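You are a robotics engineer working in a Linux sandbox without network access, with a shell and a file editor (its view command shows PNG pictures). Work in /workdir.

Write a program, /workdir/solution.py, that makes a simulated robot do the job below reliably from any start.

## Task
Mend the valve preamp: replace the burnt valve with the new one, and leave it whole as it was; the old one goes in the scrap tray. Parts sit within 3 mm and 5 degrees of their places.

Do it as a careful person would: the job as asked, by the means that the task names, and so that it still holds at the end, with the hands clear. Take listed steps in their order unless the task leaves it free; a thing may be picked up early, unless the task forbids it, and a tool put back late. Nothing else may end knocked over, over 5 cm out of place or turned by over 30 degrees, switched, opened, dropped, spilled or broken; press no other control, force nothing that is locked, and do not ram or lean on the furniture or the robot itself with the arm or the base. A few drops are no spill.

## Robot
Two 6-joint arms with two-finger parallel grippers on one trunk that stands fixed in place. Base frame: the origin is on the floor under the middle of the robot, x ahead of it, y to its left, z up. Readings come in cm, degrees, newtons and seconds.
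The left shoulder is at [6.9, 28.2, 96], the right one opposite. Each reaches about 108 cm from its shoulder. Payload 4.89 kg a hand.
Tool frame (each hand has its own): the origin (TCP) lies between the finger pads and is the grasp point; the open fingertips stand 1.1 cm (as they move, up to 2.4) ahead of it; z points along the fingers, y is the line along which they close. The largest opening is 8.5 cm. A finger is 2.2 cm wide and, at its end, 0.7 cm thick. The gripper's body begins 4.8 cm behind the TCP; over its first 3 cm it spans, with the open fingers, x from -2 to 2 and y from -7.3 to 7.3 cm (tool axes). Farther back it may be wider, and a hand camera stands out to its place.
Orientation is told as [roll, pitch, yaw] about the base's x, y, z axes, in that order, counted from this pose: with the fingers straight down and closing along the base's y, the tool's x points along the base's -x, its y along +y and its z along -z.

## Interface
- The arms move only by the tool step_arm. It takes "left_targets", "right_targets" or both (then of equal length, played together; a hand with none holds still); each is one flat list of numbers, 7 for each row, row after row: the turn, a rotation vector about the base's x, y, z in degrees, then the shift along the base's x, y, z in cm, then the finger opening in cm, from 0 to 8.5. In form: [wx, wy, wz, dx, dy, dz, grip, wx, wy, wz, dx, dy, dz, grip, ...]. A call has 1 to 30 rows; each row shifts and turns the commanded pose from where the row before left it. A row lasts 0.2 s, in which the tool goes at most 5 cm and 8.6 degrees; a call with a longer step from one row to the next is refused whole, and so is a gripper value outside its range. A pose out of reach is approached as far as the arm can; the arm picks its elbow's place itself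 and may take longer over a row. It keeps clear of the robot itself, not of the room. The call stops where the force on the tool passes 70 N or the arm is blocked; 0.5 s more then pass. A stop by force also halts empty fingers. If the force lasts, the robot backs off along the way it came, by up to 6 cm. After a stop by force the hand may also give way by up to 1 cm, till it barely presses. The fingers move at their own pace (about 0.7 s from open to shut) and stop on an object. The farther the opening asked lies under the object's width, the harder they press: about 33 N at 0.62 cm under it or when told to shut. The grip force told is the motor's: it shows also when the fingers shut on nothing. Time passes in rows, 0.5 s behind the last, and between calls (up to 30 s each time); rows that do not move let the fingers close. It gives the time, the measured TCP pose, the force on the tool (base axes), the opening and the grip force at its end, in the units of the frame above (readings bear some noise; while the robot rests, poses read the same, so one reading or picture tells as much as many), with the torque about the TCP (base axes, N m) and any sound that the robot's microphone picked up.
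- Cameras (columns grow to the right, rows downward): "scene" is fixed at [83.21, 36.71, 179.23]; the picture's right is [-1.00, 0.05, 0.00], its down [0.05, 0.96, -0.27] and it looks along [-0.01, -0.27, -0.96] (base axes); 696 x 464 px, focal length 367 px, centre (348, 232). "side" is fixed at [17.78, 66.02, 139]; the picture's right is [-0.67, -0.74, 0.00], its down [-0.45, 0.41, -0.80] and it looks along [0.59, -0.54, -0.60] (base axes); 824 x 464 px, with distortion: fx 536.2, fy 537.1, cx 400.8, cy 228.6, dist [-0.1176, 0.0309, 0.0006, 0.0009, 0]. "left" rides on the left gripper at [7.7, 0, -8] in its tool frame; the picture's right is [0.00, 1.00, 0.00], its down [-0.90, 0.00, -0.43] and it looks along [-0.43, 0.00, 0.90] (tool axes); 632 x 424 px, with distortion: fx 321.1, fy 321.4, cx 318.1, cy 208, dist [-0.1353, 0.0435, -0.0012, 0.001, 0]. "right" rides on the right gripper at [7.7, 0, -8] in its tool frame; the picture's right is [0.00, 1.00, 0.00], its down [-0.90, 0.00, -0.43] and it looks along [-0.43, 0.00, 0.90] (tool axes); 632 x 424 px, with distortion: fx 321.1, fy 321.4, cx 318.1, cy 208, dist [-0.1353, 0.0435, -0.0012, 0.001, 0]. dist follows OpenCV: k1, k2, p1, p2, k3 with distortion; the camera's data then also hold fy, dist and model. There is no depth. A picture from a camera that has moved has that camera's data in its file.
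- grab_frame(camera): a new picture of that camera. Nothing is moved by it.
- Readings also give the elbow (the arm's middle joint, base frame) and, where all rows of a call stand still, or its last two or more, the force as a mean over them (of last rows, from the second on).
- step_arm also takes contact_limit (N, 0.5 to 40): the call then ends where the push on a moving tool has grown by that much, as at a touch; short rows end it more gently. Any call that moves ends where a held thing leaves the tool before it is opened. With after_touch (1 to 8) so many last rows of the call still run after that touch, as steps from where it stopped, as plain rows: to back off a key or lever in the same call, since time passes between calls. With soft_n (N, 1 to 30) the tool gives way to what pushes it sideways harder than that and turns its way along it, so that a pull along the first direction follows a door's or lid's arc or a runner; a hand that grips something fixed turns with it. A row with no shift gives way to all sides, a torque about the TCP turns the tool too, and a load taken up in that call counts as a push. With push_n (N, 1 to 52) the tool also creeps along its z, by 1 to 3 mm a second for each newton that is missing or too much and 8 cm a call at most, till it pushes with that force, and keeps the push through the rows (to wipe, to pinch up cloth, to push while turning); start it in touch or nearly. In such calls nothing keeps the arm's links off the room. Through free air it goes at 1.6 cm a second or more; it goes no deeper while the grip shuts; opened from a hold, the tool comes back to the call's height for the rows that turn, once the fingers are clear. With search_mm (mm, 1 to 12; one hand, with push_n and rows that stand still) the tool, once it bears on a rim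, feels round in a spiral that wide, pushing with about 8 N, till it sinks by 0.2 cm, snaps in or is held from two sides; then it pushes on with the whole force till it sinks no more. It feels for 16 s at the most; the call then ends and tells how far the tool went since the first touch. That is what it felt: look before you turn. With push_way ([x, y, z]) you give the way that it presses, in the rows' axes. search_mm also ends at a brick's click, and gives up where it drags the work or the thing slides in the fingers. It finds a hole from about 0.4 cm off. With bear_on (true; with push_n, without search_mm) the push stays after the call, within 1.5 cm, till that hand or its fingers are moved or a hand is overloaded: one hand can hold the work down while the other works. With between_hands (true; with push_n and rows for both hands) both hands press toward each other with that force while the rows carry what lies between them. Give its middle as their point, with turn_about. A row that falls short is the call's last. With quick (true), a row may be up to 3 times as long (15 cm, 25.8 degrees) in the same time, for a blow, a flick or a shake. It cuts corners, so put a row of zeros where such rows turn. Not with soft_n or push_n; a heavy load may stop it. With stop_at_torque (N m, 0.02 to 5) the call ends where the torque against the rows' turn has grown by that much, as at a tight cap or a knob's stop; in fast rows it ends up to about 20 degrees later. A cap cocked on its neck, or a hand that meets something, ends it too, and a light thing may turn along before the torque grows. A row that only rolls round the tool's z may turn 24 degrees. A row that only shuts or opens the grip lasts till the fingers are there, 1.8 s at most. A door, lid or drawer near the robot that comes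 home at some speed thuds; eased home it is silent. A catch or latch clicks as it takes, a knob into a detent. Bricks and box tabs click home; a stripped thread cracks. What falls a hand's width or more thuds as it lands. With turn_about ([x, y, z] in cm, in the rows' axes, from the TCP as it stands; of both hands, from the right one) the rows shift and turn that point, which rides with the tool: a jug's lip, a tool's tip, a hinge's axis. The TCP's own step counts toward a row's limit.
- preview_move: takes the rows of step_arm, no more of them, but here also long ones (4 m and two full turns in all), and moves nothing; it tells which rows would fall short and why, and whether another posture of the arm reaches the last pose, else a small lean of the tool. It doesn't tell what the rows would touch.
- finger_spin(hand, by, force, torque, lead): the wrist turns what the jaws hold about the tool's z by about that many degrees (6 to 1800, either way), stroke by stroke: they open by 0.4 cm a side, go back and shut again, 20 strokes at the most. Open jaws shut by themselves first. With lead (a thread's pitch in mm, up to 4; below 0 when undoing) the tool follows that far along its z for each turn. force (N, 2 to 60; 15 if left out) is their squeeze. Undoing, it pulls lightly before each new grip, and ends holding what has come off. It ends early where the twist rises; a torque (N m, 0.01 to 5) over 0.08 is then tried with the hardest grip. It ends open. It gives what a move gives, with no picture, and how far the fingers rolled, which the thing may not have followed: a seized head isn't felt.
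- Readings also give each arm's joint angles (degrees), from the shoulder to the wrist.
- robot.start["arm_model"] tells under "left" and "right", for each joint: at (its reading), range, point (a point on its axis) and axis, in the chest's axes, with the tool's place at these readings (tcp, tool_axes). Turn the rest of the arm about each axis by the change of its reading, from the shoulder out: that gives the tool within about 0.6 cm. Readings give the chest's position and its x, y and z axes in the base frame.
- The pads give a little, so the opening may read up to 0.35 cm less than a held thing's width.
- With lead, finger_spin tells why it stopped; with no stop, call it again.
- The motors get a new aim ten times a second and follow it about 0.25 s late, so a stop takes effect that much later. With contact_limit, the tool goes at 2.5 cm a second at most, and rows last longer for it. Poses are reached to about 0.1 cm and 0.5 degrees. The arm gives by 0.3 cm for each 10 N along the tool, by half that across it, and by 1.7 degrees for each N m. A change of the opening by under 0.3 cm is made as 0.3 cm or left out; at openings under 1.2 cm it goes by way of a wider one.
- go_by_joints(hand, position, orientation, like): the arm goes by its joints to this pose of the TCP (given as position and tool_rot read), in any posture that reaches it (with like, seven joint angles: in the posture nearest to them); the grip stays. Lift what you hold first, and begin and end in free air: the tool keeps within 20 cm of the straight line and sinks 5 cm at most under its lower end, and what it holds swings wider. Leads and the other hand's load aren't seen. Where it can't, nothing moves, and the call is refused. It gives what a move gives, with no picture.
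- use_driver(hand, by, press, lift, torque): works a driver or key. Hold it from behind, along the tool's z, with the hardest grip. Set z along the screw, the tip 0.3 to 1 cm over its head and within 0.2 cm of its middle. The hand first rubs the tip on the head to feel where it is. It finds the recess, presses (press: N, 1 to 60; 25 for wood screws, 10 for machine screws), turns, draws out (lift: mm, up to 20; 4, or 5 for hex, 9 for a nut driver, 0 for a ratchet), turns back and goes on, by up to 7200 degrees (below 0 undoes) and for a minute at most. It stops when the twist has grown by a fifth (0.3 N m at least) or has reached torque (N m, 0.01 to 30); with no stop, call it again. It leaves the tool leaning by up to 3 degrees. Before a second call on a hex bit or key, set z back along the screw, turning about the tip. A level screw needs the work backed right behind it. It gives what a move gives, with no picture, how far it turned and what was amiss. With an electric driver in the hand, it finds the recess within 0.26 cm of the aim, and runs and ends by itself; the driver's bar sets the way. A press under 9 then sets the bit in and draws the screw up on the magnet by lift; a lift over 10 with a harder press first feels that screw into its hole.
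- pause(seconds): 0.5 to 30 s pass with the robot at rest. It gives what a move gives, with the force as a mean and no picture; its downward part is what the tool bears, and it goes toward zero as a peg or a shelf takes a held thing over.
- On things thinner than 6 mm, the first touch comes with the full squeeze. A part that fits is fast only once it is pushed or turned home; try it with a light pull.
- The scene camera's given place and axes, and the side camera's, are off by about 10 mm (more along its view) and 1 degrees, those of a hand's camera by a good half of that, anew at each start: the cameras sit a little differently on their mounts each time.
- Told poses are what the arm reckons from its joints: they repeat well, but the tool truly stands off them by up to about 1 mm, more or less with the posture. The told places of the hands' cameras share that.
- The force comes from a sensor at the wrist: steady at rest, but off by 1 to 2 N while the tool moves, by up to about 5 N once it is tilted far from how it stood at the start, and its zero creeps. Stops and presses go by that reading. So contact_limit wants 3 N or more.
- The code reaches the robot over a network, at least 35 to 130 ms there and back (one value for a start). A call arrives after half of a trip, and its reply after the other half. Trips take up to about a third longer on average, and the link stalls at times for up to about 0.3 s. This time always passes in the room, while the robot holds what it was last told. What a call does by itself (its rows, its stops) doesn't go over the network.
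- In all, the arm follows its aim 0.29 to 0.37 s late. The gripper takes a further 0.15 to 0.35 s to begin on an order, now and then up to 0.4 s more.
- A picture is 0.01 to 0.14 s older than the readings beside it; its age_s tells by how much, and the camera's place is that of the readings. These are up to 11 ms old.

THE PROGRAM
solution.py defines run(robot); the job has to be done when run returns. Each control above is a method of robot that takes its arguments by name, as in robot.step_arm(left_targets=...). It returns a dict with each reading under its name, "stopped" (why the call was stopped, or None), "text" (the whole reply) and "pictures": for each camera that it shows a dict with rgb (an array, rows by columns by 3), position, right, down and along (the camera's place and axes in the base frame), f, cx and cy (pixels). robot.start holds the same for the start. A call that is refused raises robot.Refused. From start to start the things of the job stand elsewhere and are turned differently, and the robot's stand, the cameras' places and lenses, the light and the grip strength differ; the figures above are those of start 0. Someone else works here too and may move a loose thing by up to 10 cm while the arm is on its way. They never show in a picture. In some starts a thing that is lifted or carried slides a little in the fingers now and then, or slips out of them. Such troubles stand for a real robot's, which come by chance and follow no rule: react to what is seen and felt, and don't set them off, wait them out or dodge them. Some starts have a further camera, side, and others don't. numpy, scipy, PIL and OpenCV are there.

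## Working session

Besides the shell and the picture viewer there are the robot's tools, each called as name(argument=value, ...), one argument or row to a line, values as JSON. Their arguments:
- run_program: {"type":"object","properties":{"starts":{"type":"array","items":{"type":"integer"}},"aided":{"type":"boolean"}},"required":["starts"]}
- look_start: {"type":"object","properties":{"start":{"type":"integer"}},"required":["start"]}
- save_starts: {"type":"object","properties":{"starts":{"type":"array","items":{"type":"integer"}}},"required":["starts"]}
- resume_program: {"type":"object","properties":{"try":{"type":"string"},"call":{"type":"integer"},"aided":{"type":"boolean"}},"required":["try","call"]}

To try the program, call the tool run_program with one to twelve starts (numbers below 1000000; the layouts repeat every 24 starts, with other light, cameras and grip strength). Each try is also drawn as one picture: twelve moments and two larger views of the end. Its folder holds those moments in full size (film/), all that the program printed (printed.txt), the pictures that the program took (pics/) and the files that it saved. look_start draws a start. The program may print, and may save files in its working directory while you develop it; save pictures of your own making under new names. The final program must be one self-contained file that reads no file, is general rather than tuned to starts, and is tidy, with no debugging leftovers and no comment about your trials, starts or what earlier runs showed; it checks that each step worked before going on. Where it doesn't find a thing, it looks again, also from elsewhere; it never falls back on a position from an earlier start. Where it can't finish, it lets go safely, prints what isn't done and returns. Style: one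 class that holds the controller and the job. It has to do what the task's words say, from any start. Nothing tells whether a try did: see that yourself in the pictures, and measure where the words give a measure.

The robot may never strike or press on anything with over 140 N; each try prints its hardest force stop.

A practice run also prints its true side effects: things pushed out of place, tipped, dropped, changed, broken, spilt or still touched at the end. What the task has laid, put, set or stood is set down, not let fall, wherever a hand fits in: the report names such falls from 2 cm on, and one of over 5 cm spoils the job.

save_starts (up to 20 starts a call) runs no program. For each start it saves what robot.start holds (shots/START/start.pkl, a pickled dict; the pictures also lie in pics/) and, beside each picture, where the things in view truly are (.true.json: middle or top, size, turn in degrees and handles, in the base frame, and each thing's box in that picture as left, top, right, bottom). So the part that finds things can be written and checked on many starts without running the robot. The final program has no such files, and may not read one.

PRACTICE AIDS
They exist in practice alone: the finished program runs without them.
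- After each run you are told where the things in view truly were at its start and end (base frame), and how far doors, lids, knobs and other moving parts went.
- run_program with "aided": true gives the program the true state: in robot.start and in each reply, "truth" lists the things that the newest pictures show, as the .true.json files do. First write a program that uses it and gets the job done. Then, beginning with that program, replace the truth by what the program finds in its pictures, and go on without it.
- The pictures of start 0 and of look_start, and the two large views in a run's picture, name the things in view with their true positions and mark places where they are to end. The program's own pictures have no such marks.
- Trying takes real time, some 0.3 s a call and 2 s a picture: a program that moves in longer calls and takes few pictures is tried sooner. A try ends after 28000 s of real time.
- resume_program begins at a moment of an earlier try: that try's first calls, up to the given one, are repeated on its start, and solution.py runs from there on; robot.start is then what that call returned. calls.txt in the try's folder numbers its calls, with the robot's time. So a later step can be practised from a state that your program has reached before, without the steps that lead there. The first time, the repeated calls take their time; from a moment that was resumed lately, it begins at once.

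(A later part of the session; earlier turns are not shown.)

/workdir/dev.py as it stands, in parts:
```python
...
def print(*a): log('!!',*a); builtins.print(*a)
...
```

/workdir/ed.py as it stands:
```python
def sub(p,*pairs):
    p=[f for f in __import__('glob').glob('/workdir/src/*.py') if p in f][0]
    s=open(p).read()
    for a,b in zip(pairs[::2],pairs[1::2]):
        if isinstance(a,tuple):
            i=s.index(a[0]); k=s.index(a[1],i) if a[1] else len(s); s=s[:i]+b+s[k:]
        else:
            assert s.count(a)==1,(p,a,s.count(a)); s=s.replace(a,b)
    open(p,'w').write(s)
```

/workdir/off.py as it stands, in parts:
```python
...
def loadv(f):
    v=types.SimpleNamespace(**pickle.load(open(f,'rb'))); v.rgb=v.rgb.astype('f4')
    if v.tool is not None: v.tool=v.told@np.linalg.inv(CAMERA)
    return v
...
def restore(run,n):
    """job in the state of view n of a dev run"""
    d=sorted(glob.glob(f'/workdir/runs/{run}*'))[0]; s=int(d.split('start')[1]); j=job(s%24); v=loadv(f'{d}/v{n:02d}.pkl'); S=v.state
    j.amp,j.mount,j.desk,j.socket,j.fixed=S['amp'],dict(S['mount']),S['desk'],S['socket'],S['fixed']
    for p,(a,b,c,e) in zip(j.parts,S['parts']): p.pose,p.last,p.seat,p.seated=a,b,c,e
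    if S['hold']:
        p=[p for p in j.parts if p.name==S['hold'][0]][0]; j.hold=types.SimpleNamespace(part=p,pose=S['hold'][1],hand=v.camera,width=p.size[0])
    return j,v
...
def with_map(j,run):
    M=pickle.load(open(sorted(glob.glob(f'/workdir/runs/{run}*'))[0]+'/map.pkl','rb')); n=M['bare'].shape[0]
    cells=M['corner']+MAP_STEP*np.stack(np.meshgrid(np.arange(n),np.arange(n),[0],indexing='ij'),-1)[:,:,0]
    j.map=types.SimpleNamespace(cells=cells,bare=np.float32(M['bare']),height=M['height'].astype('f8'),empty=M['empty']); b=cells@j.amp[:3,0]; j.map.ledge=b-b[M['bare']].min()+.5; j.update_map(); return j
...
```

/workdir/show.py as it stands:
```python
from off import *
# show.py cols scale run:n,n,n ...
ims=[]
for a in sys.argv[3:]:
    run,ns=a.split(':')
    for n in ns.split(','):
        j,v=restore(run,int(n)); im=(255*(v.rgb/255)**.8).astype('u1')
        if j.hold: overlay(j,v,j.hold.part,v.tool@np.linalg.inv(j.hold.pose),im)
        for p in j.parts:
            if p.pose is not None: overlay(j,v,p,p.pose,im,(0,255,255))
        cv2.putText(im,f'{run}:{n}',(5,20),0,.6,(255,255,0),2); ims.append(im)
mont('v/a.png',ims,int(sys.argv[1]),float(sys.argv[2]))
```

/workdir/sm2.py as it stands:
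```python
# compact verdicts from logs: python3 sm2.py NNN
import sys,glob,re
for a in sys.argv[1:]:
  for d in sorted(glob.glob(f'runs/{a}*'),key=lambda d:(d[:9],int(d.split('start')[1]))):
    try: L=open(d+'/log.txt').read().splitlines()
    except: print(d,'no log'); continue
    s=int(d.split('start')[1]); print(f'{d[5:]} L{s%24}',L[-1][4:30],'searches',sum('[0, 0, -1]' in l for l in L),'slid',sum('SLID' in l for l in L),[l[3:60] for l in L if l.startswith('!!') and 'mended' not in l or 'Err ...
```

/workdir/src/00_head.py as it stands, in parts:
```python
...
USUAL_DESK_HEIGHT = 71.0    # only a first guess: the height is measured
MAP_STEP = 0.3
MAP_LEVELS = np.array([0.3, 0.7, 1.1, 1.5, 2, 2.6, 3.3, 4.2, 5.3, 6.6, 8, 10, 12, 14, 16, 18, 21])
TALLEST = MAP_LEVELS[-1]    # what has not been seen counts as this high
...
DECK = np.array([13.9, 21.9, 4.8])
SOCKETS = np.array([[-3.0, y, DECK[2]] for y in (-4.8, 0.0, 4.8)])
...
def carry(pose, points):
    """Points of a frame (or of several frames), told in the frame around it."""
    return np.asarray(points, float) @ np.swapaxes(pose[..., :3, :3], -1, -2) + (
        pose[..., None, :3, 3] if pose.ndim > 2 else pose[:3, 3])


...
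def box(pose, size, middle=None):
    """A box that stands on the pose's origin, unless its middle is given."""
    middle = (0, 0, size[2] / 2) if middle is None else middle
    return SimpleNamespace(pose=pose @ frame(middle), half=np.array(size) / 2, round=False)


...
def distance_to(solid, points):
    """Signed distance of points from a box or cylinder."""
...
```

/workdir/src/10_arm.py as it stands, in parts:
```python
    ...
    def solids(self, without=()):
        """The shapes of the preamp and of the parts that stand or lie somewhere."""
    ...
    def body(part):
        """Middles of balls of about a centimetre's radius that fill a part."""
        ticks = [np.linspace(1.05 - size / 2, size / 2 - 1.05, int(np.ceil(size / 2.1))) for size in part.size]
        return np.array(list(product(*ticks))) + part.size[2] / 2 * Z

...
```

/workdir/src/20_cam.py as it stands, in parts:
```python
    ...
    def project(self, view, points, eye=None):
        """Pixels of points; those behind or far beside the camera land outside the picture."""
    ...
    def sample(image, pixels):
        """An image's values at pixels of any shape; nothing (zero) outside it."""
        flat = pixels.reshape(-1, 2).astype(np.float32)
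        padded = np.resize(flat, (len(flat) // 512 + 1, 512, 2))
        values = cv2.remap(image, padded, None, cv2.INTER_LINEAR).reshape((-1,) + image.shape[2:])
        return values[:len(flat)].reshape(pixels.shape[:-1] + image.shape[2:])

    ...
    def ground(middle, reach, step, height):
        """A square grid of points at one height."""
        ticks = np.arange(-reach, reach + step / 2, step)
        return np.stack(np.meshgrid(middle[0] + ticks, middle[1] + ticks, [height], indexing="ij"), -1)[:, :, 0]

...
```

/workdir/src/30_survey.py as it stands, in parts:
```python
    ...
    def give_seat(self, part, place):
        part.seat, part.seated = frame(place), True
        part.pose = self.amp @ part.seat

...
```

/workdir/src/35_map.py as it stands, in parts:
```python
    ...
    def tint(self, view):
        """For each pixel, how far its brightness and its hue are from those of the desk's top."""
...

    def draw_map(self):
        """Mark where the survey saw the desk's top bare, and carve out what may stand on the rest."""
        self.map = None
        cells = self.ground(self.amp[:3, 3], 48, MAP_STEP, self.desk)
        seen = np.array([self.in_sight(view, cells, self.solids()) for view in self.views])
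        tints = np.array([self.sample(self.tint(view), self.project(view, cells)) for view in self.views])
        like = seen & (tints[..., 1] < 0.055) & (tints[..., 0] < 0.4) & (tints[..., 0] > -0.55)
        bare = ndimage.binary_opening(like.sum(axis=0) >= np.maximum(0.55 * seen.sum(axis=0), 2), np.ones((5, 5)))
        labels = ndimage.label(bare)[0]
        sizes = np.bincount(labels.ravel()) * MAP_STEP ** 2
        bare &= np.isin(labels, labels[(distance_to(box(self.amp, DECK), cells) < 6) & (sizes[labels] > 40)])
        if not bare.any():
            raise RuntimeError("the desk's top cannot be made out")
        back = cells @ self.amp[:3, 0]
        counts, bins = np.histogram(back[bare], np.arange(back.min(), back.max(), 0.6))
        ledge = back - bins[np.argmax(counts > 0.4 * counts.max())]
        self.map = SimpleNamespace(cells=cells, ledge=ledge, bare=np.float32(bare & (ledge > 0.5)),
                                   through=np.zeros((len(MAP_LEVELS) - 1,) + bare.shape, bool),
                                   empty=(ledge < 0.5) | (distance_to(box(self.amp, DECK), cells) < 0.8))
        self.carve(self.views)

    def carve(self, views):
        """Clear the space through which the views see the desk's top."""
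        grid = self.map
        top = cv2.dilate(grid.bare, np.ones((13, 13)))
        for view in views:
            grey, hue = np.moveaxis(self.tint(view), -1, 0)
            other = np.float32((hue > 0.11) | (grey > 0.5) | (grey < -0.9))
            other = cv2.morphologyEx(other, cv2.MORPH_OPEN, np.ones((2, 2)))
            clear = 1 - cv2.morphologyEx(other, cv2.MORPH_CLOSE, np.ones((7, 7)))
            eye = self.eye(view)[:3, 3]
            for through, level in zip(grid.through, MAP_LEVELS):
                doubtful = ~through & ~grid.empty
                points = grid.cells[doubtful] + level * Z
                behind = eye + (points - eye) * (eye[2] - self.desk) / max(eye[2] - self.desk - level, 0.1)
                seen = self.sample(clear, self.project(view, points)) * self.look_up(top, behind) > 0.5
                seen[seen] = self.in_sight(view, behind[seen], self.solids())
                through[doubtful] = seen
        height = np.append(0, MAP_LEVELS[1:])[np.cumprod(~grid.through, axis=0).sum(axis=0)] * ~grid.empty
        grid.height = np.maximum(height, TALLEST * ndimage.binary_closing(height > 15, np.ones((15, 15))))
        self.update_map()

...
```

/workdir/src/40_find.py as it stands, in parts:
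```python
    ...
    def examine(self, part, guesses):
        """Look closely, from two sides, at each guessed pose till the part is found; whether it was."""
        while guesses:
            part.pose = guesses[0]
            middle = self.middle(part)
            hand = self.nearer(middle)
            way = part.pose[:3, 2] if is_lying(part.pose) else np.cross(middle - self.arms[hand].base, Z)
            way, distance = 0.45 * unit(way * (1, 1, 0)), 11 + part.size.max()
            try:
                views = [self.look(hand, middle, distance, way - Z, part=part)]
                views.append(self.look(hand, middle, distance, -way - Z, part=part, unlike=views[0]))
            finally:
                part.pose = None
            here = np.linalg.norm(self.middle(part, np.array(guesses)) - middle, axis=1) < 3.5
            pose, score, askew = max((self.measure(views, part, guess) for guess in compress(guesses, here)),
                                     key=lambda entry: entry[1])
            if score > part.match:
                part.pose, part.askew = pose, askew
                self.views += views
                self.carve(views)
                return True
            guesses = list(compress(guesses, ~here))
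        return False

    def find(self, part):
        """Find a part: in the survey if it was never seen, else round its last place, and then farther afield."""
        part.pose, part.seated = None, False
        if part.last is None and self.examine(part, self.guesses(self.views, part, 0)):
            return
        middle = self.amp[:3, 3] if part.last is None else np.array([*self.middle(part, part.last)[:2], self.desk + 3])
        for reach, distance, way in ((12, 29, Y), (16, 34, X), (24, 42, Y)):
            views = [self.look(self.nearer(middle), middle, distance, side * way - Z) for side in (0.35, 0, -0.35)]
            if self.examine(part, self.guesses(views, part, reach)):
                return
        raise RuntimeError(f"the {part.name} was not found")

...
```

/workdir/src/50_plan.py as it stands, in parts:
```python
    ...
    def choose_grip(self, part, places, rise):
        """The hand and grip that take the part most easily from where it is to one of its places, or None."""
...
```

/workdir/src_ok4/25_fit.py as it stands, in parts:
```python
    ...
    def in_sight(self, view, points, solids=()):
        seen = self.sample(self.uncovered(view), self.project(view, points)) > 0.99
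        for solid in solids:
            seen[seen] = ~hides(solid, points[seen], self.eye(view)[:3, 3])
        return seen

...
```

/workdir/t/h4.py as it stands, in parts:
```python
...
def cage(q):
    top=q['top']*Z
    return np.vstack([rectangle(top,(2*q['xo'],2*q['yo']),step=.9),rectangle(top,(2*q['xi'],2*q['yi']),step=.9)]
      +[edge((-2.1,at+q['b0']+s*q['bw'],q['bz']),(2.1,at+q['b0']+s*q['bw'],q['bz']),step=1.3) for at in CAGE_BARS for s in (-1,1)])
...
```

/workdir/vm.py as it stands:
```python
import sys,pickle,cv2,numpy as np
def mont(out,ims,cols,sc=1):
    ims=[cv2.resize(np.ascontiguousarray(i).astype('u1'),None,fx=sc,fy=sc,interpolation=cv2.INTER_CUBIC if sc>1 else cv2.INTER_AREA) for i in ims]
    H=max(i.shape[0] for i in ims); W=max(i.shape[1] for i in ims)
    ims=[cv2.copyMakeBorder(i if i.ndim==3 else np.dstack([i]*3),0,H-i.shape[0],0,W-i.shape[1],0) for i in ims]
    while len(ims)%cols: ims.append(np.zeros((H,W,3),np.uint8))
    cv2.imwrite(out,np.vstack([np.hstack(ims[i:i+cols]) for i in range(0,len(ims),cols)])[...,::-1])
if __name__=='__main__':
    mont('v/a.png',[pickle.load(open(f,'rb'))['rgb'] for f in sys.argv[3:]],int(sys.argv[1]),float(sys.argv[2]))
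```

run_program(
  starts=[95,96,97,98,99,100,101,102],
  aided=true,
)

```text
start 95: the program ran to its end; ended at 553 s after 254 calls; force stops 0; side effects: none; picture: runs/026_start95/film.png
truly, at the start (base frame, cm): clear valve middle [82.0, 13.8, 79.0], turned -90.0 degrees; clear valve middle [82.0, 9.0, 79.0], turned -90.0 degrees; new valve middle [97.1, 1.4, 72.0], turned 6.0 degrees; valve shield middle [82.0, 13.8, 79.1], turned -90.0 degrees; valve shield middle [82.0, 9.0, 79.1], turned -90.0 degrees; valve shield middle [82.0, 4.2, 79.1], turned -90.0 degrees; valve cage middle [82.0, 9.0, 79.7], turned -90.0 degrees; burnt valve middle [82.0, 4.2, 79.0], turned -90.0 degrees; scrap tray top [77.0, -12.5, 71.4], turned -90.0 degrees; leaflet middle [83.0, 44.8, 80.4], turned -74.0 degrees; valve preamp middle [85.0, 9.0, 75.9], turned -90.0 degrees; scrap tray middle [77.0, -12.5, 72.3], turned -90.0 degrees
truly, at the end (base frame, cm): clear valve middle [82.0, 13.8, 79.0], turned -90.0 degrees; clear valve middle [82.0, 9.0, 79.0], turned -90.0 degrees; new valve middle [82.0, 4.2, 79.0], turned -152.0 degrees; valve shield middle [82.0, 13.8, 79.1], turned -90.0 degrees; valve shield middle [82.0, 9.0, 79.1], turned -90.0 degrees; valve shield middle [82.0, 4.2, 79.1], turned -91.0 degrees; valve cage middle [82.0, 9.0, 79.7], turned -90.0 degrees; burnt valve middle [77.0, -12.5, 72.4], turned -15.0 degrees; scrap tray top [77.0, -12.5, 71.4], turned -90.0 degrees; leaflet middle [83.0, 44.8, 80.4], turned -74.0 degrees
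truly, parts that move: test button slides from 0 (shut) to 2 (open) mm: -0 at the start, -0 to -0 on the way, -0 at the end; ctrl key slides from 0 (shut) to 2 (open) mm: -0 at the start, -0 to -0 on the way, -0 at the end; fn key slides from 0 (shut) to 2 (open) mm: -0 at the start, -0 to -0 on the way, -0 at the end
The preamp is mended.

start 96: the program ran to its end; ended at 462 s after 226 calls; force stops 0; side effects: none; picture: runs/026_start96/film.png
truly, at the start (base frame, cm): new valve middle [100.3, -3.2, 72.0], turned 148.0 degrees; valve shield middle [82.0, 18.8, 79.1], turned -90.0 degrees; valve shield middle [82.0, 14.0, 79.1], turned -90.0 degrees; valve shield middle [82.0, 9.2, 79.1], turned -90.0 degrees; valve cage middle [82.0, 14.0, 79.7], turned -90.0 degrees; scrap tray top [77.0, -7.5, 71.4], turned -90.0 degrees; leaflet middle [81.4, 48.9, 80.4], turned -70.0 degrees; valve preamp middle [85.0, 14.0, 75.9], turned -90.0 degrees; scrap tray middle [77.0, -7.5, 72.3], turned -90.0 degrees
truly, at the end (base frame, cm): clear valve middle [82.0, 18.8, 79.0], turned -90.0 degrees; clear valve middle [82.0, 14.0, 79.0], turned -90.0 degrees; new valve middle [82.0, 9.2, 79.0], turned -144.0 degrees; valve shield middle [82.0, 18.8, 79.1], turned -90.0 degrees; valve shield middle [82.0, 14.0, 79.1], turned -90.0 degrees; valve shield middle [82.0, 9.2, 79.1], turned -92.0 degrees; valve cage middle [82.0, 14.0, 79.7], turned -90.0 degrees; burnt valve middle [77.1, -7.5, 72.4], turned -30.0 degrees; scrap tray top [77.0, -7.5, 71.4], turned -90.0 degrees; leaflet middle [81.4, 48.9, 80.4], turned -70.0 degrees
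truly, parts that move: test button slides from 0 (shut) to 2 (open) mm: -0 at the start, -0 to -0 on the way, -0 at the end; low c piano key turns from 0 (shut) to 4 (open) degrees: -0 at the start, -0 to -0 on the way, -0 at the end; low d piano key turns from 0 (shut) to 4 (open) degrees: -0 at the start, -0 to -0 on the way, -0 at the end; low c sharp piano key turns from 0 (shut) to 4 (open) degrees: -0 at the start, -0 to -0 on the way, -0 at the end; low e piano key turns from 0 (shut) to 4 (open) degrees: -0 at the start, -0 to -0 on the way, -0 at the end; low d sharp piano key turns from 0 (shut) to 4 (open) degrees: -0 at the start, -0 to -0 on the way, -0 at the end
The preamp is mended.

start 97: the program ran to its end; ended at 630 s after 281 calls; force stops 0; side effects: none; picture: runs/026_start97/film.png
truly, at the start (base frame, cm): clear valve middle [87.0, 13.8, 79.0], turned -90.0 degrees; clear valve middle [87.0, 9.0, 79.0], turned -90.0 degrees; new valve middle [92.7, -10.3, 72.0], turned -54.0 degrees; valve shield middle [87.0, 13.8, 79.1], turned -90.0 degrees; valve shield middle [87.0, 9.0, 79.1], turned -90.0 degrees; valve shield middle [87.0, 4.2, 79.1], turned -90.0 degrees; valve cage middle [87.0, 9.0, 79.7], turned -90.0 degrees; burnt valve middle [87.0, 4.2, 79.0], turned -90.0 degrees; scrap tray top [82.0, -12.5, 71.4], turned -90.0 degrees; scrap tray middle [82.0, -12.5, 72.3], turned -90.0 degrees
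truly, at the end (base frame, cm): clear valve middle [87.0, 13.8, 79.0], turned -90.0 degrees; clear valve middle [87.0, 9.0, 79.0], turned -90.0 degrees; new valve middle [87.0, 4.2, 79.0], turned 68.0 degrees; valve shield middle [87.0, 13.8, 79.1], turned -90.0 degrees; valve shield middle [87.0, 9.0, 79.1], turned -90.0 degrees; valve shield middle [87.0, 4.2, 79.1], turned -93.0 degrees; valve cage middle [87.0, 9.0, 79.7], turned -90.0 degrees; burnt valve middle [82.0, -12.6, 72.4], turned -150.0 degrees; scrap tray top [82.0, -12.5, 71.4], turned -90.0 degrees
truly, parts that move: test button slides from 0 (shut) to 2 (open) mm: -0 at the start, -0 to -0 on the way, -0 at the end; low c piano key turns from 0 (shut) to 4 (open) degrees: -0 at the start, -0 to -0 on the way, -0 at the end; ctrl key slides from 0 (shut) to 2 (open) mm: -0 at the start, -0 to -0 on the way, -0 at the end; low d piano key turns from 0 (shut) to 4 (open) degrees: -0 at the start, -0 to -0 on the way, -0 at the end; low c sharp piano key turns from 0 (shut) to 4 (open) degrees: -0 at the start, -0 to -0 on the way, -0 at the end
The preamp is mended.

start 98: the program ran to its end; ended at 535 s after 248 calls; force stops 0; side effects: none; picture: runs/026_start98/film.png
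truly, at the start (base frame, cm): clear valve middle [82.0, 13.8, 79.0], turned -90.0 degrees; clear valve middle [82.0, 9.0, 79.0], turned -90.0 degrees; new valve middle [93.2, -13.2, 72.0], turned -61.0 degrees; valve shield middle [82.0, 13.8, 79.1], turned -90.0 degrees; valve shield middle [82.0, 9.0, 79.1], turned -90.0 degrees; valve shield middle [82.0, 4.2, 79.1], turned -90.0 degrees; valve cage middle [82.0, 9.0, 79.7], turned -90.0 degrees; burnt valve middle [82.0, 4.2, 79.0], turned -90.0 degrees; scrap tray top [77.0, -12.5, 71.4], turned -90.0 degrees
truly, at the end (base frame, cm): clear valve middle [82.0, 13.8, 79.0], turned -90.0 degrees; clear valve middle [82.0, 9.0, 79.0], turned -90.0 degrees; new valve middle [82.0, 4.2, 79.0], turned 177.0 degrees; valve shield middle [82.0, 13.8, 79.1], turned -90.0 degrees; valve shield middle [82.0, 9.0, 79.1], turned -90.0 degrees; valve shield middle [82.0, 4.2, 79.1], turned -91.0 degrees; valve cage middle [82.0, 9.0, 79.7], turned -90.0 degrees; burnt valve middle [77.1, -12.6, 72.4], turned -14.0 degrees; scrap tray top [77.0, -12.5, 71.4], turned -90.0 degrees; leaflet middle [83.3, 41.3, 80.4], turned -75.0 degrees
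truly, parts that move: test button slides from 0 (shut) to 2 (open) mm: -0 at the start, -0 to -0 on the way, -0 at the end; ctrl key slides from 0 (shut) to 2 (open) mm: -0 at the start, -0 to -0 on the way, -0 at the end; low c piano key turns from 0 (shut) to 4 (open) degrees: -0 at the start, -0 to -0 on the way, -0 at the end
The preamp is mended.

start 99: the program ran to its end; ended at 472 s after 227 calls; force stops 0; side effects: none; picture: runs/026_start99/film.png
truly, at the start (base frame, cm): clear valve middle [82.0, 9.0, 79.0], turned -90.0 degrees; new valve middle [96.0, -6.3, 72.0], turned 134.0 degrees; valve shield middle [82.0, 13.8, 79.1], turned -90.0 degrees; valve shield middle [82.0, 9.0, 79.1], turned -90.0 degrees; valve shield middle [82.0, 4.2, 79.1], turned -90.0 degrees; valve cage middle [82.0, 9.0, 79.7], turned -90.0 degrees; burnt valve middle [82.0, 4.2, 79.0], turned -90.0 degrees; scrap tray top [77.0, -12.5, 71.4], turned -90.0 degrees; scrap tray middle [77.0, -12.5, 72.3], turned -90.0 degrees
truly, at the end (base frame, cm): clear valve middle [82.0, 13.8, 79.0], turned -90.0 degrees; clear valve middle [82.0, 9.0, 79.0], turned -90.0 degrees; new valve middle [82.0, 4.2, 79.0], turned -172.0 degrees; valve shield middle [82.0, 13.8, 79.1], turned -90.0 degrees; valve shield middle [82.0, 9.0, 79.1], turned -90.0 degrees; valve shield middle [82.0, 4.2, 79.1], turned -90.0 degrees; valve cage middle [82.0, 9.0, 79.7], turned -90.0 degrees; burnt valve middle [77.0, -12.6, 72.4], turned -15.0 degrees; scrap tray top [77.0, -12.5, 71.4], turned -90.0 degrees; leaflet middle [82.1, 46.8, 80.4], turned -67.0 degrees
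truly, parts that move: test button slides from 0 (shut) to 2 (open) mm: -0 at the start, -0 to -0 on the way, -0 at the end
The preamp is mended.

start 100: the program ran to its end; ended at 807 s after 363 calls; force stops 0; side effects: none; picture: runs/026_start100/film.png
truly, at the start (base frame, cm): clear valve middle [47.0, 13.8, 79.0], turned -90.0 degrees; clear valve middle [47.0, 9.0, 79.0], turned -90.0 degrees; new valve middle [65.5, 1.2, 72.0], turned -165.0 degrees; valve shield middle [47.0, 13.8, 79.1], turned -90.0 degrees; valve shield middle [47.0, 9.0, 79.1], turned -90.0 degrees; valve shield middle [47.0, 4.2, 79.1], turned -90.0 degrees; valve cage middle [47.0, 9.0, 79.7], turned -90.0 degrees; burnt valve middle [47.0, 4.2, 79.0], turned -90.0 degrees; scrap tray top [42.0, -12.5, 71.4], turned -90.0 degrees; leaflet middle [47.5, 40.6, 80.4], turned -73.0 degrees; valve holder middle [53.5, -10.5, 71.7], turned -90.0 degrees; test button middle [70.3, -4.6, 74.6], slid to -0.0 (shut 0.0, open 0.2); plain spare plug middle [65.7, 32.3, 71.4], turned -96.0 degrees; felt cleaning block middle [66.0, -20.0, 72.6], turned -78.0 degrees; scrap tray middle [42.0, -12.5, 72.3], turned -90.0 degrees; banded spare plug middle [68.9, 26.8, 71.4], turned -80.0 degrees
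truly, at the end (base frame, cm): clear valve middle [47.0, 13.8, 79.0], turned -90.0 degrees; clear valve middle [47.0, 9.0, 79.0], turned -90.0 degrees; new valve middle [47.0, 4.2, 79.0], turned -152.0 degrees; valve shield middle [47.0, 13.8, 79.1], turned -90.0 degrees; valve shield middle [47.0, 9.0, 79.1], turned -90.0 degrees; valve shield middle [47.0, 4.2, 79.1], turned -91.0 degrees; valve cage middle [44.6, -37.1, 74.9], turned -180.0 degrees; burnt valve middle [42.2, -12.5, 72.4], turned -166.0 degrees; scrap tray top [42.0, -12.5, 71.4], turned -90.0 degrees; leaflet middle [47.5, 40.6, 80.4], turned -73.0 degrees; low c piano key middle [67.6, -52.2, 73.4], turned to -0.0 degrees (shut 0.0, open 4.0); low d piano key middle [67.5, -54.5, 73.4], turned to -0.0 degrees (shut 0.0, open 4.0); low c sharp piano key middle [69.8, -53.1, 73.9], turned to -0.0 degrees (shut 0.0, open 4.0); low d sharp piano key middle [70.1, -55.2, 73.9], turned to -0.0 degrees (shut 0.0, open 4.0); low e piano key middle [68.2, -56.7, 73.4], turned to -0.0 degrees (shut 0.0, open 4.0); low f piano key middle [68.5, -58.5, 73.4], turned to -0.0 degrees (shut 0.0, open 4.0)
truly, parts that move: test button slides from 0 (shut) to 2 (open) mm: -0 at the start, -0 to -0 on the way, -0 at the end; low c piano key turns from 0 (shut) to 4 (open) degrees: -0 at the start, -0 to -0 on the way, -0 at the end; low d piano key turns from 0 (shut) to 4 (open) degrees: -0 at the start, -0 to -0 on the way, -0 at the end; low c sharp piano key turns from 0 (shut) to 4 (open) degrees: -0 at the start, -0 to -0 on the way, -0 at the end; low d sharp piano key turns from 0 (shut) to 4 (open) degrees: -0 at the start, -0 to -0 on the way, -0 at the end; low e piano key turns from 0 (shut) to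 4 (open) degrees: -0 at the start, -0 to -0 on the way, -0 at the end; low f piano key turns from 0 (shut) to 4 (open) degrees: -0 at the start, -0 to -0 on the way, -0 at the end; ctrl key slides from 0 (shut) to 2 (open) mm: -0 at the start, -0 to -0 on the way, -0 at the end
cage: the cage is not where it was
cage: the fingers did not get round it
cage: the cage is not where it was
cage: the fingers did not get round it
cage: the cage is not where it was
cage: the fingers did not get round it
cage: the cage is not where it was
cage: the fingers did not get round it
Stopped, because the cage could not be moved to its place. Not done: put the cage back.

start 101: the program ran to its end; ended at 563 s after 258 calls; force stops 0; side effects: none; picture: runs/026_start101/film.png
truly, at the start (base frame, cm): clear valve middle [87.0, 8.8, 79.0], turned -90.0 degrees; clear valve middle [87.0, 4.0, 79.0], turned -90.0 degrees; new valve middle [77.9, 1.0, 72.0], turned -5.0 degrees; valve shield middle [87.0, 8.8, 79.1], turned -90.0 degrees; valve shield middle [87.0, 4.0, 79.1], turned -90.0 degrees; valve shield middle [87.0, -0.8, 79.1], turned -90.0 degrees; valve cage middle [87.0, 4.0, 79.7], turned -90.0 degrees; burnt valve middle [87.0, -0.8, 79.0], turned -90.0 degrees; scrap tray top [82.0, -17.5, 71.4], turned -90.0 degrees; leaflet middle [86.6, 33.5, 80.4], turned -73.0 degrees
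truly, at the end (base frame, cm): clear valve middle [87.0, 8.8, 79.0], turned -90.0 degrees; clear valve middle [87.0, 4.0, 79.0], turned -90.0 degrees; new valve middle [87.0, -0.8, 79.0], turned -175.0 degrees; valve shield middle [87.0, 8.8, 79.1], turned -90.0 degrees; valve shield middle [87.0, 4.0, 79.1], turned -90.0 degrees; valve shield middle [87.0, -0.8, 79.1], turned -90.0 degrees; valve cage middle [87.0, 4.0, 79.7], turned -90.0 degrees; burnt valve middle [82.1, -17.4, 72.4], turned -14.0 degrees; scrap tray top [82.0, -17.5, 71.4], turned -90.0 degrees
truly, parts that move: test button slides from 0 (shut) to 2 (open) mm: -0 at the start, -0 to -0 on the way, -0 at the end; ctrl key slides from 0 (shut) to 2 (open) mm: -0 at the start, -0 to -0 on the way, -0 at the end; shift key slides from 0 (shut) to 2 (open) mm: -0 at the start, -0 to -0 on the way, -0 at the end
The preamp is mended.

start 102: the program ran to its end; ended at 494 s after 244 calls; force stops 0; side effects: none; picture: runs/026_start102/film.png
truly, at the start (base frame, cm): clear valve middle [77.0, 8.8, 79.0], turned -90.0 degrees; clear valve middle [77.0, 4.0, 79.0], turned -90.0 degrees; new valve middle [78.0, -26.3, 72.0], turned -148.0 degrees; valve shield middle [77.0, 8.8, 79.1], turned -90.0 degrees; valve shield middle [77.0, 4.0, 79.1], turned -90.0 degrees; valve shield middle [77.0, -0.8, 79.1], turned -90.0 degrees; valve cage middle [77.0, 4.0, 79.7], turned -90.0 degrees; burnt valve middle [77.0, -0.8, 79.0], turned -90.0 degrees; scrap tray top [70.9, -21.2, 71.4], turned -95.0 degrees; leaflet middle [77.8, 39.8, 80.4], turned -71.0 degrees; valve preamp middle [80.0, 4.0, 75.9], turned -90.0 degrees; plain spare plug middle [95.7, 27.3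, 71.4], turned -96.0 degrees; scrap tray middle [70.9, -21.2, 72.3], turned -95.0 degrees; plain spare plug middle [96.2, 15.1, 71.4], turned -87.0 degrees; banded spare plug middle [98.9, 21.8, 71.4], turned -80.0 degrees; banded spare plug middle [99.9, 33.4, 71.4], turned -78.0 degrees
truly, at the end (base frame, cm): clear valve middle [77.0, 8.8, 79.0], turned -90.0 degrees; clear valve middle [77.0, 4.0, 79.0], turned -90.0 degrees; new valve middle [77.0, -0.8, 79.0], turned -102.0 degrees; valve shield middle [77.0, 8.8, 79.1], turned -90.0 degrees; valve shield middle [77.0, 4.0, 79.1], turned -90.0 degrees; valve shield middle [77.0, -0.8, 79.1], turned -90.0 degrees; valve cage middle [77.0, 4.0, 79.7], turned -90.0 degrees; burnt valve middle [70.9, -21.2, 72.4], turned -35.0 degrees; scrap tray top [70.9, -21.2, 71.4], turned -95.0 degrees; leaflet middle [77.8, 39.8, 80.4], turned -71.0 degrees
truly, parts that move: test button slides from 0 (shut) to 2 (open) mm: -0 at the start, -0 to -0 on the way, -0 at the end; ctrl key slides from 0 (shut) to 2 (open) mm: -0 at the start, -0 to -0 on the way, -0 at the end; fn key slides from 0 (shut) to 2 (open) mm: -0 at the start, -0 to -0 on the way, -0 at the end; shift key slides from 0 (shut) to 2 (open) mm: -0 at the start, -0 to -0 on the way, -0 at the end
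The preamp is mended.
```

```bash
cd /workdir && python3 sm2.py 026 | cut -c1-200; grep -n 'cage\|give' runs/026_start100/log.txt | cut -c1-150 | head -40; grep -A8 -m1 'confirm cage v4[0-9] 0.[4-9]' runs/026_start100/log.txt | cut -c1-170
```

```text
026_start95 L23 t 552.9 calls 254 MB 311 searches 1 slid 1 []
026_start96 L0 t 462.3 calls 226 MB 304 searches 2 slid 0 []
026_start97 L1 t 629.7 calls 281 MB 320 searches 1 slid 0 []
026_start98 L2 t 535.4 calls 248 MB 333 searches 2 slid 0 []
026_start99 L3 t 472.4 calls 227 MB 311 searches 2 slid 1 []
026_start100 L4 t 806.5 calls 363 MB 308 searches 1 slid 0 ['cage: the cage is not where it was', 'cage: the fingers did not get round it', 'cage: the cage is not where it was', 'cage: the fingers did
026_start101 L5 t 563.1 calls 258 MB 311 searches 1 slid 0 []
026_start102 L6 t 494.3 calls 244 MB 329 searches 1 slid 0 []
6: grip cage #58 right tilt 0 cam down open 6.8 cost 0.0/0.2 at [47.16  9.08 81.72] 0.7s
10:   hold cage v18 0.44 0.2 0.2  err [ 0.27  0.01 -0.11] tilt 0/1
11:   give [ 48.06 -28.13  76.92] tilt 0
14:   confirm cage v19 0.56 [0.05 0.09 0.  ] err [ 0.1   0.06 -0.02] tilt 0/0
21:   give [38.16  8.77 76.63] tilt 0
31:   give [ 42.38 -13.58  74.5 ] tilt 30
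41:   give [37.99 23.42 73.86] tilt 20
50:   give [46.23  2.7  80.03] tilt 60
72:   give [47.14  4.28 81.43] tilt 0
84: grip cage #209 right tilt 0 cam down open 6.8 cost 0.0/0.1 at [ 48.1  -28.04  76.92] 0.1s
85:   confirm cage v32 0.03 None err [ 3.5   9.06 -0.02] tilt 0/0
86:!! cage: the cage is not where it was
87: find cage #213
88:   measure cage v36 0.66 False [ 44.6  -37.08  74.88] err [ 0.    0.02 -0.02] tilt 0/0
89:   measure cage v36 0.33 False [ 44.48 -36.77  74.88] err [-0.12  0.33 -0.02] tilt 0/0
90:   measure cage v36 0.25 True [ 45.92 -35.2   76.38] err [1.32 1.9  1.48] tilt 35/0
91: grip cage #228 right tilt 20 PINCH cam down open 1.3 cost 9.0/10.4 at [ 53.4  -36.78  79.43] 0.2s
92:   confirm cage v38 0.53 [ 0.   -0.11  0.  ] err [ 0.01 -0.08 -0.02] tilt 0/0
95:!! cage: the fingers did not get round it
96: find cage #236
97:   measure cage v42 0.67 False [ 44.59 -37.07  74.88] err [-0.01  0.03 -0.02] tilt 0/0
98:   measure cage v42 0.33 False [ 44.59 -36.41  74.88] err [-0.01  0.69 -0.02] tilt 0/0
99:   measure cage v42 0.22 False [ 43.38 -34.96  74.88] err [-1.22  2.14 -0.02] tilt 0/0
100:   measure cage v42 0.54 False [ 43.39 -37.08  74.88] err [-1.21  0.02 -0.02] tilt 0/0
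101: grip cage #252 right tilt 40 PINCH cam up open 1.3 cost 9.0/12.4 at [ 53.39 -36.58  79.31] 0.2s
102:   confirm cage v44 0.25 None err [-0.01  0.03 -0.02] tilt 0/0
103:!! cage: the cage is not where it was
104: find cage #255
105:   measure cage v48 0.68 False [ 44.62 -37.04  74.88] err [ 0.02  0.06 -0.02] tilt 0/0
106:   measure cage v48 0.67 False [ 44.62 -37.04  74.88] err [ 0.02  0.06 -0.02] tilt 0/0
107:   measure cage v48 0.65 False [ 44.62 -37.04  74.88] err [ 0.02  0.06 -0.02] tilt 0/0
108:   measure cage v48 0.52 False [ 44.62 -36.76  74.88] err [ 0.02  0.34 -0.02] tilt 0/0
109: grip cage #270 right tilt 20 PINCH cam down open 1.3 cost 9.0/13.4 at [ 53.42 -36.76  79.43] 0.2s
110:   confirm cage v50 0.54 [-0.   -0.15  0.  ] err [ 0.02 -0.08 -0.02] tilt 0/0
113:!! cage: the fingers did not get round it
114: find cage #278
115:   measure cage v54 0.68 False [ 44.63 -37.04  74.88] err [ 0.03  0.06 -0.02] tilt 0/0
116:   measure cage v54 0.68 False [ 44.63 -37.04  74.88] err [ 0.03  0.06 -0.02] tilt 0/0
117:   measure cage v54 0.55 False [ 43.44 -37.05  74.88] err [-1.16  0.05 -0.02] tilt 0/0
118:   measure cage v54 0.52 False [ 44.63 -36.77  74.88] err [ 0.03  0.33 -0.02] tilt 0/0
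```

```bash
cd /workdir && sed -n 92,95p runs/026_start100/log.txt | cut -c1-200; ./py show.py 3 0.8 026_start100:32,33,34,36,37,38; cat > t/w1.py <<'EOF'
from off import *
j,v=restore('026_start100',38); with_map(j,'026_start100')
M=j.map; im=np.dstack([np.clip(M.height*12,0,255),M.bare*90,M.empty*90]).astype('u1')
for p in j.parts:
    if p.pose is not None:
        for q in carry(p.pose,j.body(p)):
            a=((q-M.cells[0,0])/MAP_STEP).astype(int); cv2.circle(im,(int(a[1]),int(a[0])),1,(255,255,255),-1)
cv2.imwrite('v/b.png',cv2.resize(im[::-1,::-1,::-1],None,fx=2.5,fy=2.5,interpolation=0)); print(M.cells[0,0],M.cells[-1,-1])
EOF
./py t/w1.py
```

```text
   confirm cage v38 0.53 [ 0.   -0.11  0.  ] err [ 0.01 -0.08 -0.02] tilt 0/0
      #234 t518 r [53.4, -36.01, 81.44] [-0.1, -20.0, -89.5] F [-0.3, 1.7, 2.0] w 1.37 6 TOUCH
      #235 t519 r [53.4, -36.03, 81.44] [0.0, -20.0, -89.5] F [-0.2, 1.4, 2.1] w 1.37 6 TOUCH
!! cage: the fingers did not get round it
[  2.16 -38.93  70.98] [98.16 57.07 70.98]
```

View /workdir/v/a.png

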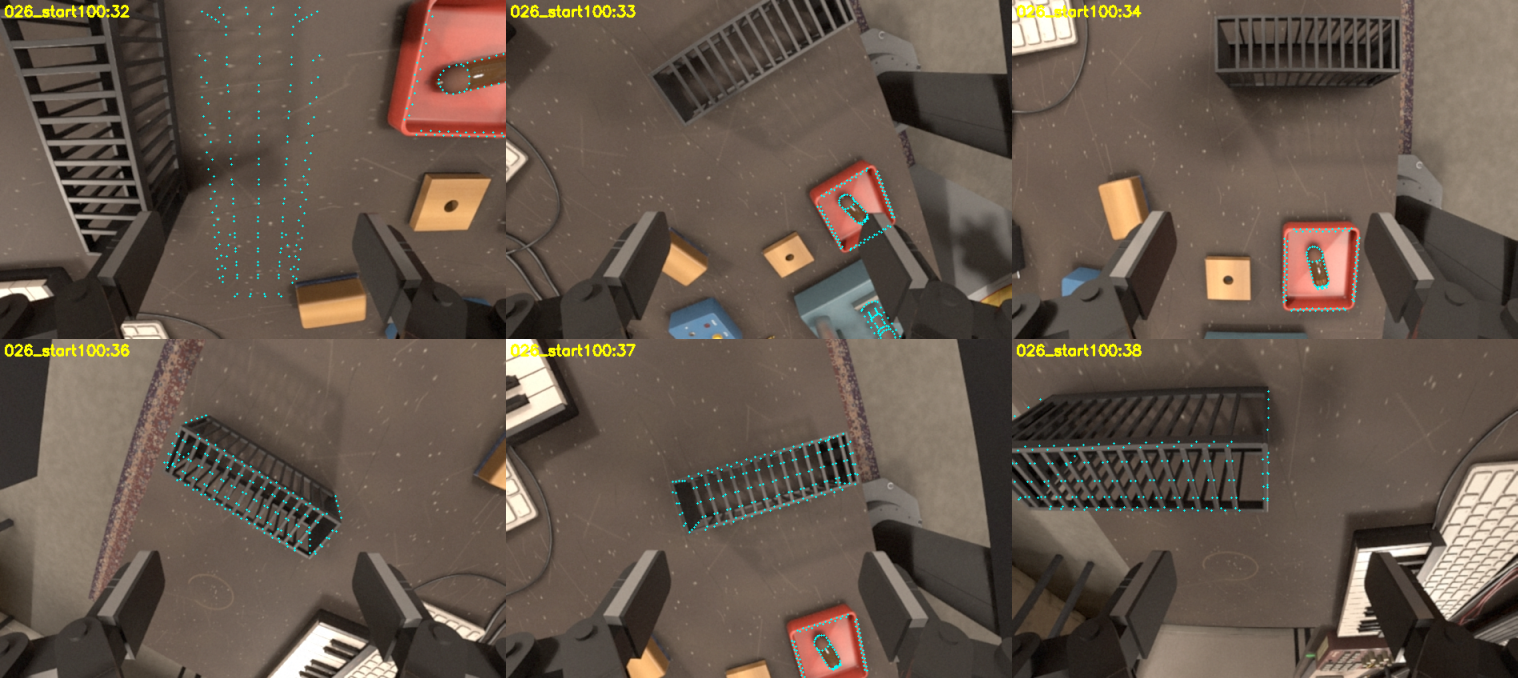

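View /workdir/v/b.png

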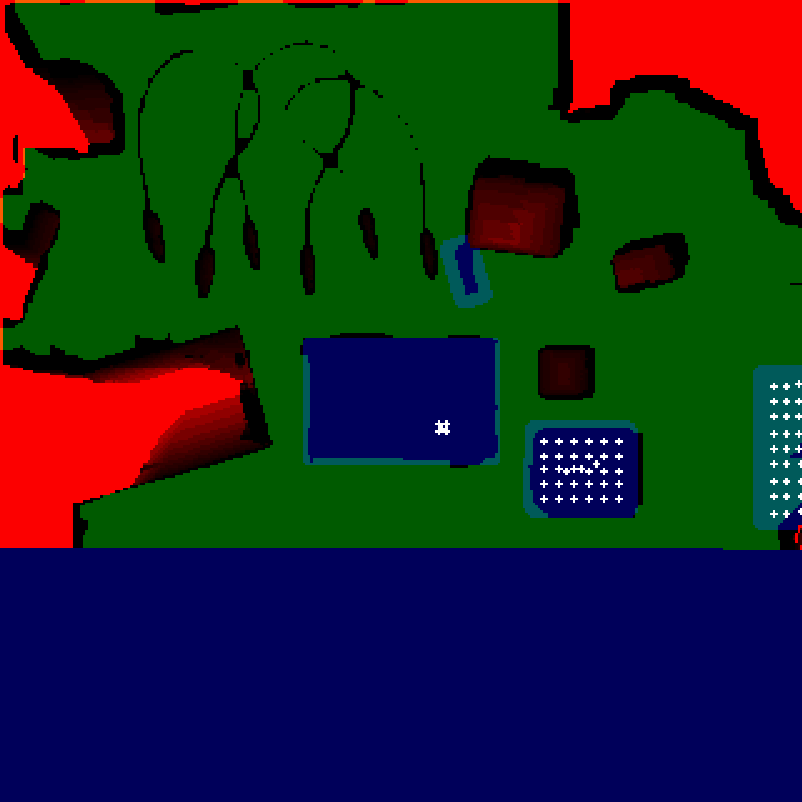

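```bash
cd /workdir && cat > t/w2.py <<'EOF'
from off import *
ims=[]
for n in (38,37,36,44,50,19):
    j,v=restore('026_start100',n); im=(255*(v.rgb/255)**.6).astype('u1'); P=j.cage.pose
    c=j.project(v,carry(P,[(0,7.3,7.8)]))[0].astype(int)
    x,y=np.clip(c-75,0,(482,274)); big=cv2.resize(im[y:y+150,x:x+150],None,fx=3.3,fy=3.3,interpolation=cv2.INTER_CUBIC)
    for at in (8.7,8.4,8.15,7.45,6.75):
        for q in (j.project(v,carry(P,[(a,at,7.8) for a in (-2.6,-1.1,0,1.1,2.6)]))-(x,y)+.5)*3.3: cv2.circle(big,(int(q[0]),int(q[1])),2,(0,255,0),-1)
    ims.append(big)
mont('v/a.png',ims,3,1)
EOF
./py t/w2.py; grep -n '#23[0-5]\|#27[4-8]' runs/026_start100/log.txt | cut -c1-150; sed -n '229,236p' runs/026_start100/calls.txt | cut -c1-220
```

```text
93:      #234 t518 r [53.4, -36.01, 81.44] [-0.1, -20.0, -89.5] F [-0.3, 1.7, 2.0] w 1.37 6 TOUCH
94:      #235 t519 r [53.4, -36.03, 81.44] [0.0, -20.0, -89.5] F [-0.2, 1.4, 2.1] w 1.37 6 TOUCH
111:      #276 t612 r [53.35, -36.12, 81.45] [-0.1, -20.1, -89.5] F [-0.4, 0.4, 1.8] w 1.3 6 TOUCH
112:      #277 t613 r [53.36, -36.11, 81.45] [-0.1, -20.1, -89.5] F [-0.9, 1.1, 1.6] w 1.3 6 TOUCH
114: find cage #278
229 510.5 s step_arm
230 511.7 s pause
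231 511.7 s grab_frame
232 513.6 s step_arm
233 514.5 s step_arm
234 517.7 s step_arm
235 518.9 s step_arm
236 520.0 s step_arm
```

View /workdir/v/a.png

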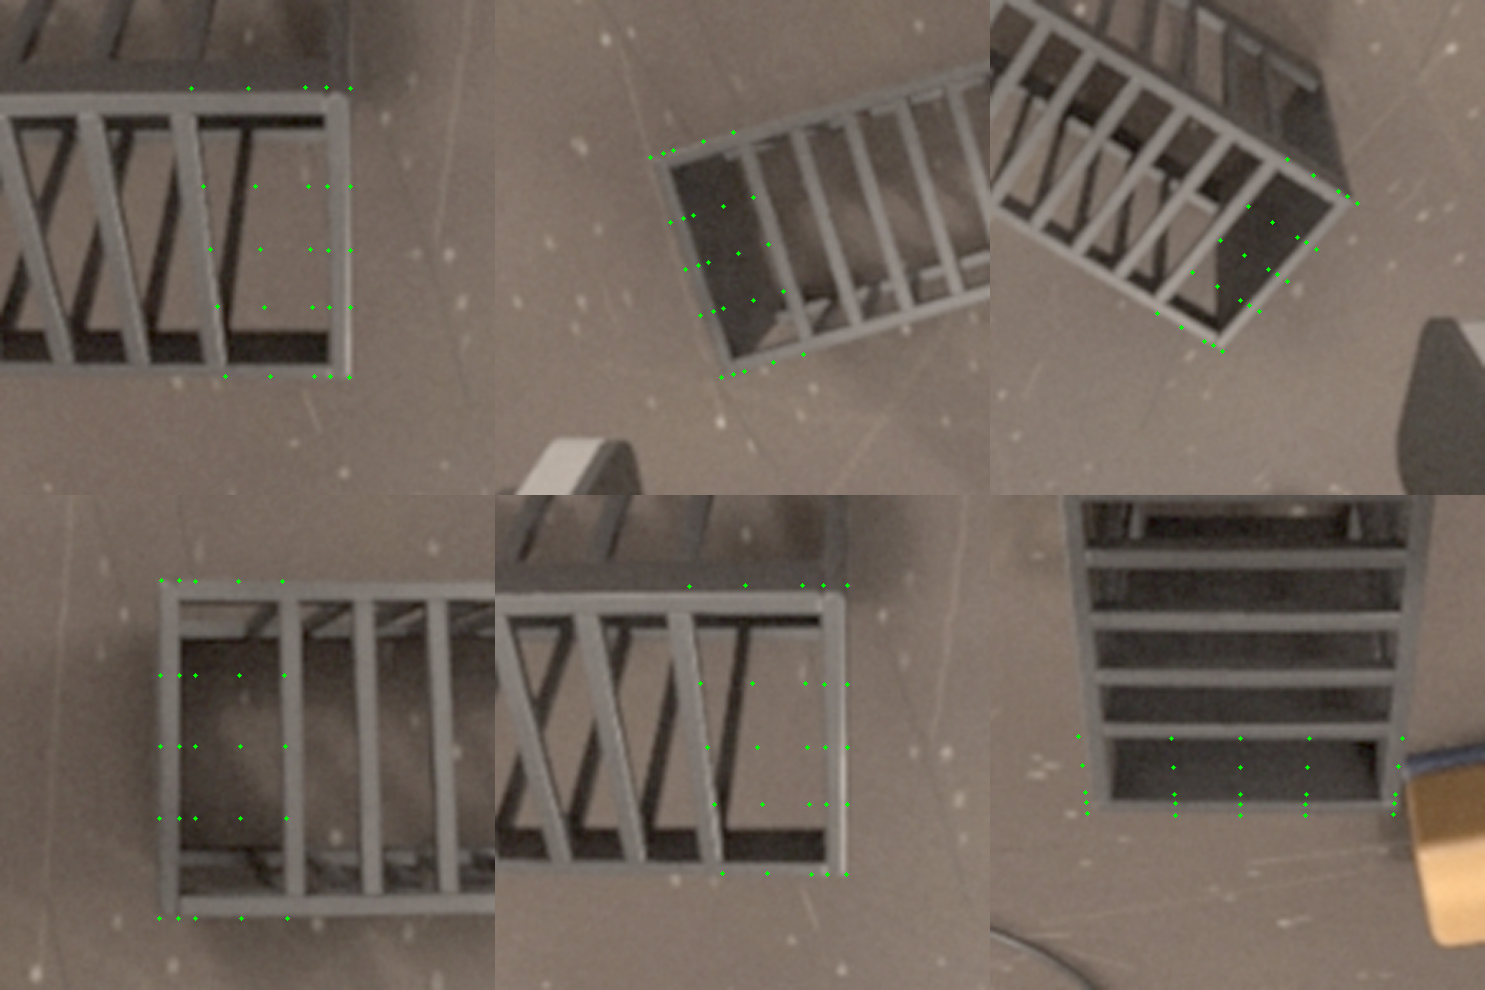

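```bash
cd /workdir && cat > t/e13.py <<'EOF'
import sys; sys.path.insert(0,'.')
from ed import sub
sub('35_map',
('    def draw_map(self):','    def carve(self'),'''    def bare_desk(self, views, cells, known):
        """The cells at which the views see the desk's top bare, in patches that reach to known cells."""
        seen = np.array([self.in_sight(view, cells, self.solids()) for view in views])
        tints = np.array([self.sample(self.tint(view), self.project(view, cells)) for view in views])
        like = seen & (tints[..., 1] < 0.055) & (tints[..., 0] < 0.4) & (tints[..., 0] > -0.55)
        bare = ndimage.binary_opening(like.sum(axis=0) >= np.maximum(0.55 * seen.sum(axis=0), 2), np.ones((5, 5)))
        labels = ndimage.label(bare)[0]
        sizes = np.bincount(labels.ravel()) * MAP_STEP ** 2
        return bare & np.isin(labels, labels[known & (sizes[labels] > 40)])

    def draw_map(self):
        """Mark where the survey saw the desk's top bare, and carve out what may stand on the rest."""
        self.map = None
        cells = self.ground(self.amp[:3, 3], MAP_REACH, MAP_STEP, self.desk)
        from_preamp = distance_to(box(self.amp, DECK), cells)
        bare = self.bare_desk(self.views, cells, from_preamp < 6)
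        if not bare.any():
            raise RuntimeError("the desk's top cannot be made out")
        back = cells @ self.amp[:3, 0]
        counts, bins = np.histogram(back[bare], np.arange(back.min(), back.max(), 0.6))
        ledge = back - bins[np.argmax(counts > 0.4 * counts.max())]
        self.map = SimpleNamespace(cells=cells, ledge=ledge, bare=np.float32(bare & (ledge > 0.5)),
                                   through=np.zeros((len(MAP_LEVELS) - 1,) + bare.shape, bool),
                                   empty=(ledge < 0.5) | (from_preamp < 0.8))
        self.carve(self.views)

    def extend_map(self, views):
        grid = self.map
        grid.bare[self.bare_desk(views, grid.cells, grid.bare > 0) & (grid.ledge > 0.5)] = 1
        self.carve(views)

''')
sub('00_head','MAP_STEP = 0.3\n','MAP_REACH, MAP_STEP = 63.0, 0.3\n')
sub('40_find','                self.carve(views)\n','                self.extend_map(views)\n',
'''for side in (0.35, 0, -0.35)]
''','''for side in (0.35, 0, -0.35)]
            self.extend_map(views)
''')
EOF
python3 t/e13.py && cat > t/w3.py <<'EOF'
from off import *
def mapim(j):
    M=j.map; im=np.dstack([np.clip(M.height*12,0,255),M.bare*90,M.empty*90]).astype('u1')
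    for p in j.parts:
        if p.pose is not None:
            for q in carry(p.pose,j.body(p)):
                a=((q-M.cells[0,0])/MAP_STEP).astype(int); cv2.circle(im,(int(a[1]),int(a[0])),1,(255,255,255),-1)
    return im[::-1,::-1].copy()
def remap(run):
    j,v=restore(run,18); j.hold=None; d=sorted(glob.glob(f'runs/{run}*'))[0]
    j.give_seat(j.cage,SOCKETS[1]); j.views=[loadv(f'{d}/v{n:02d}.pkl') for n in range(18)]; j.draw_map(); return j,d
if __name__=='__main__':
    t=time.time(); j,d=remap('026_start100'); print(time.time()-t); ims=[mapim(j)]
    k=restore('026_start100',38)[0]
    for p,q in zip(j.parts,k.parts): p.pose,p.last,p.seat,p.seated=q.pose,q.last,q.seat,q.seated
    P=j.cage.pose; j.cage.pose=None
    t=time.time(); j.extend_map([loadv(f'{d}/v{n}.pkl') for n in (33,34,35)]); print(time.time()-t); j.cage.pose=P; j.extend_map([loadv(f'{d}/v{n}.pkl') for n in (36,37)]); ims.append(mapim(j))
    g=j.choose_grip(j.cage,j.seat_place,8.2); print(g.hand,g.effort)
    for r in ('026_start96','026_start97','025_start93','026_start102'): ims.append(mapim(remap(r)[0]))
    mont('v/a.png',ims,3,1.2)
EOF
./py t/w3.py
```

```text
8.701030254364014
1.1206910610198975
right 0.29546271236835125
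```

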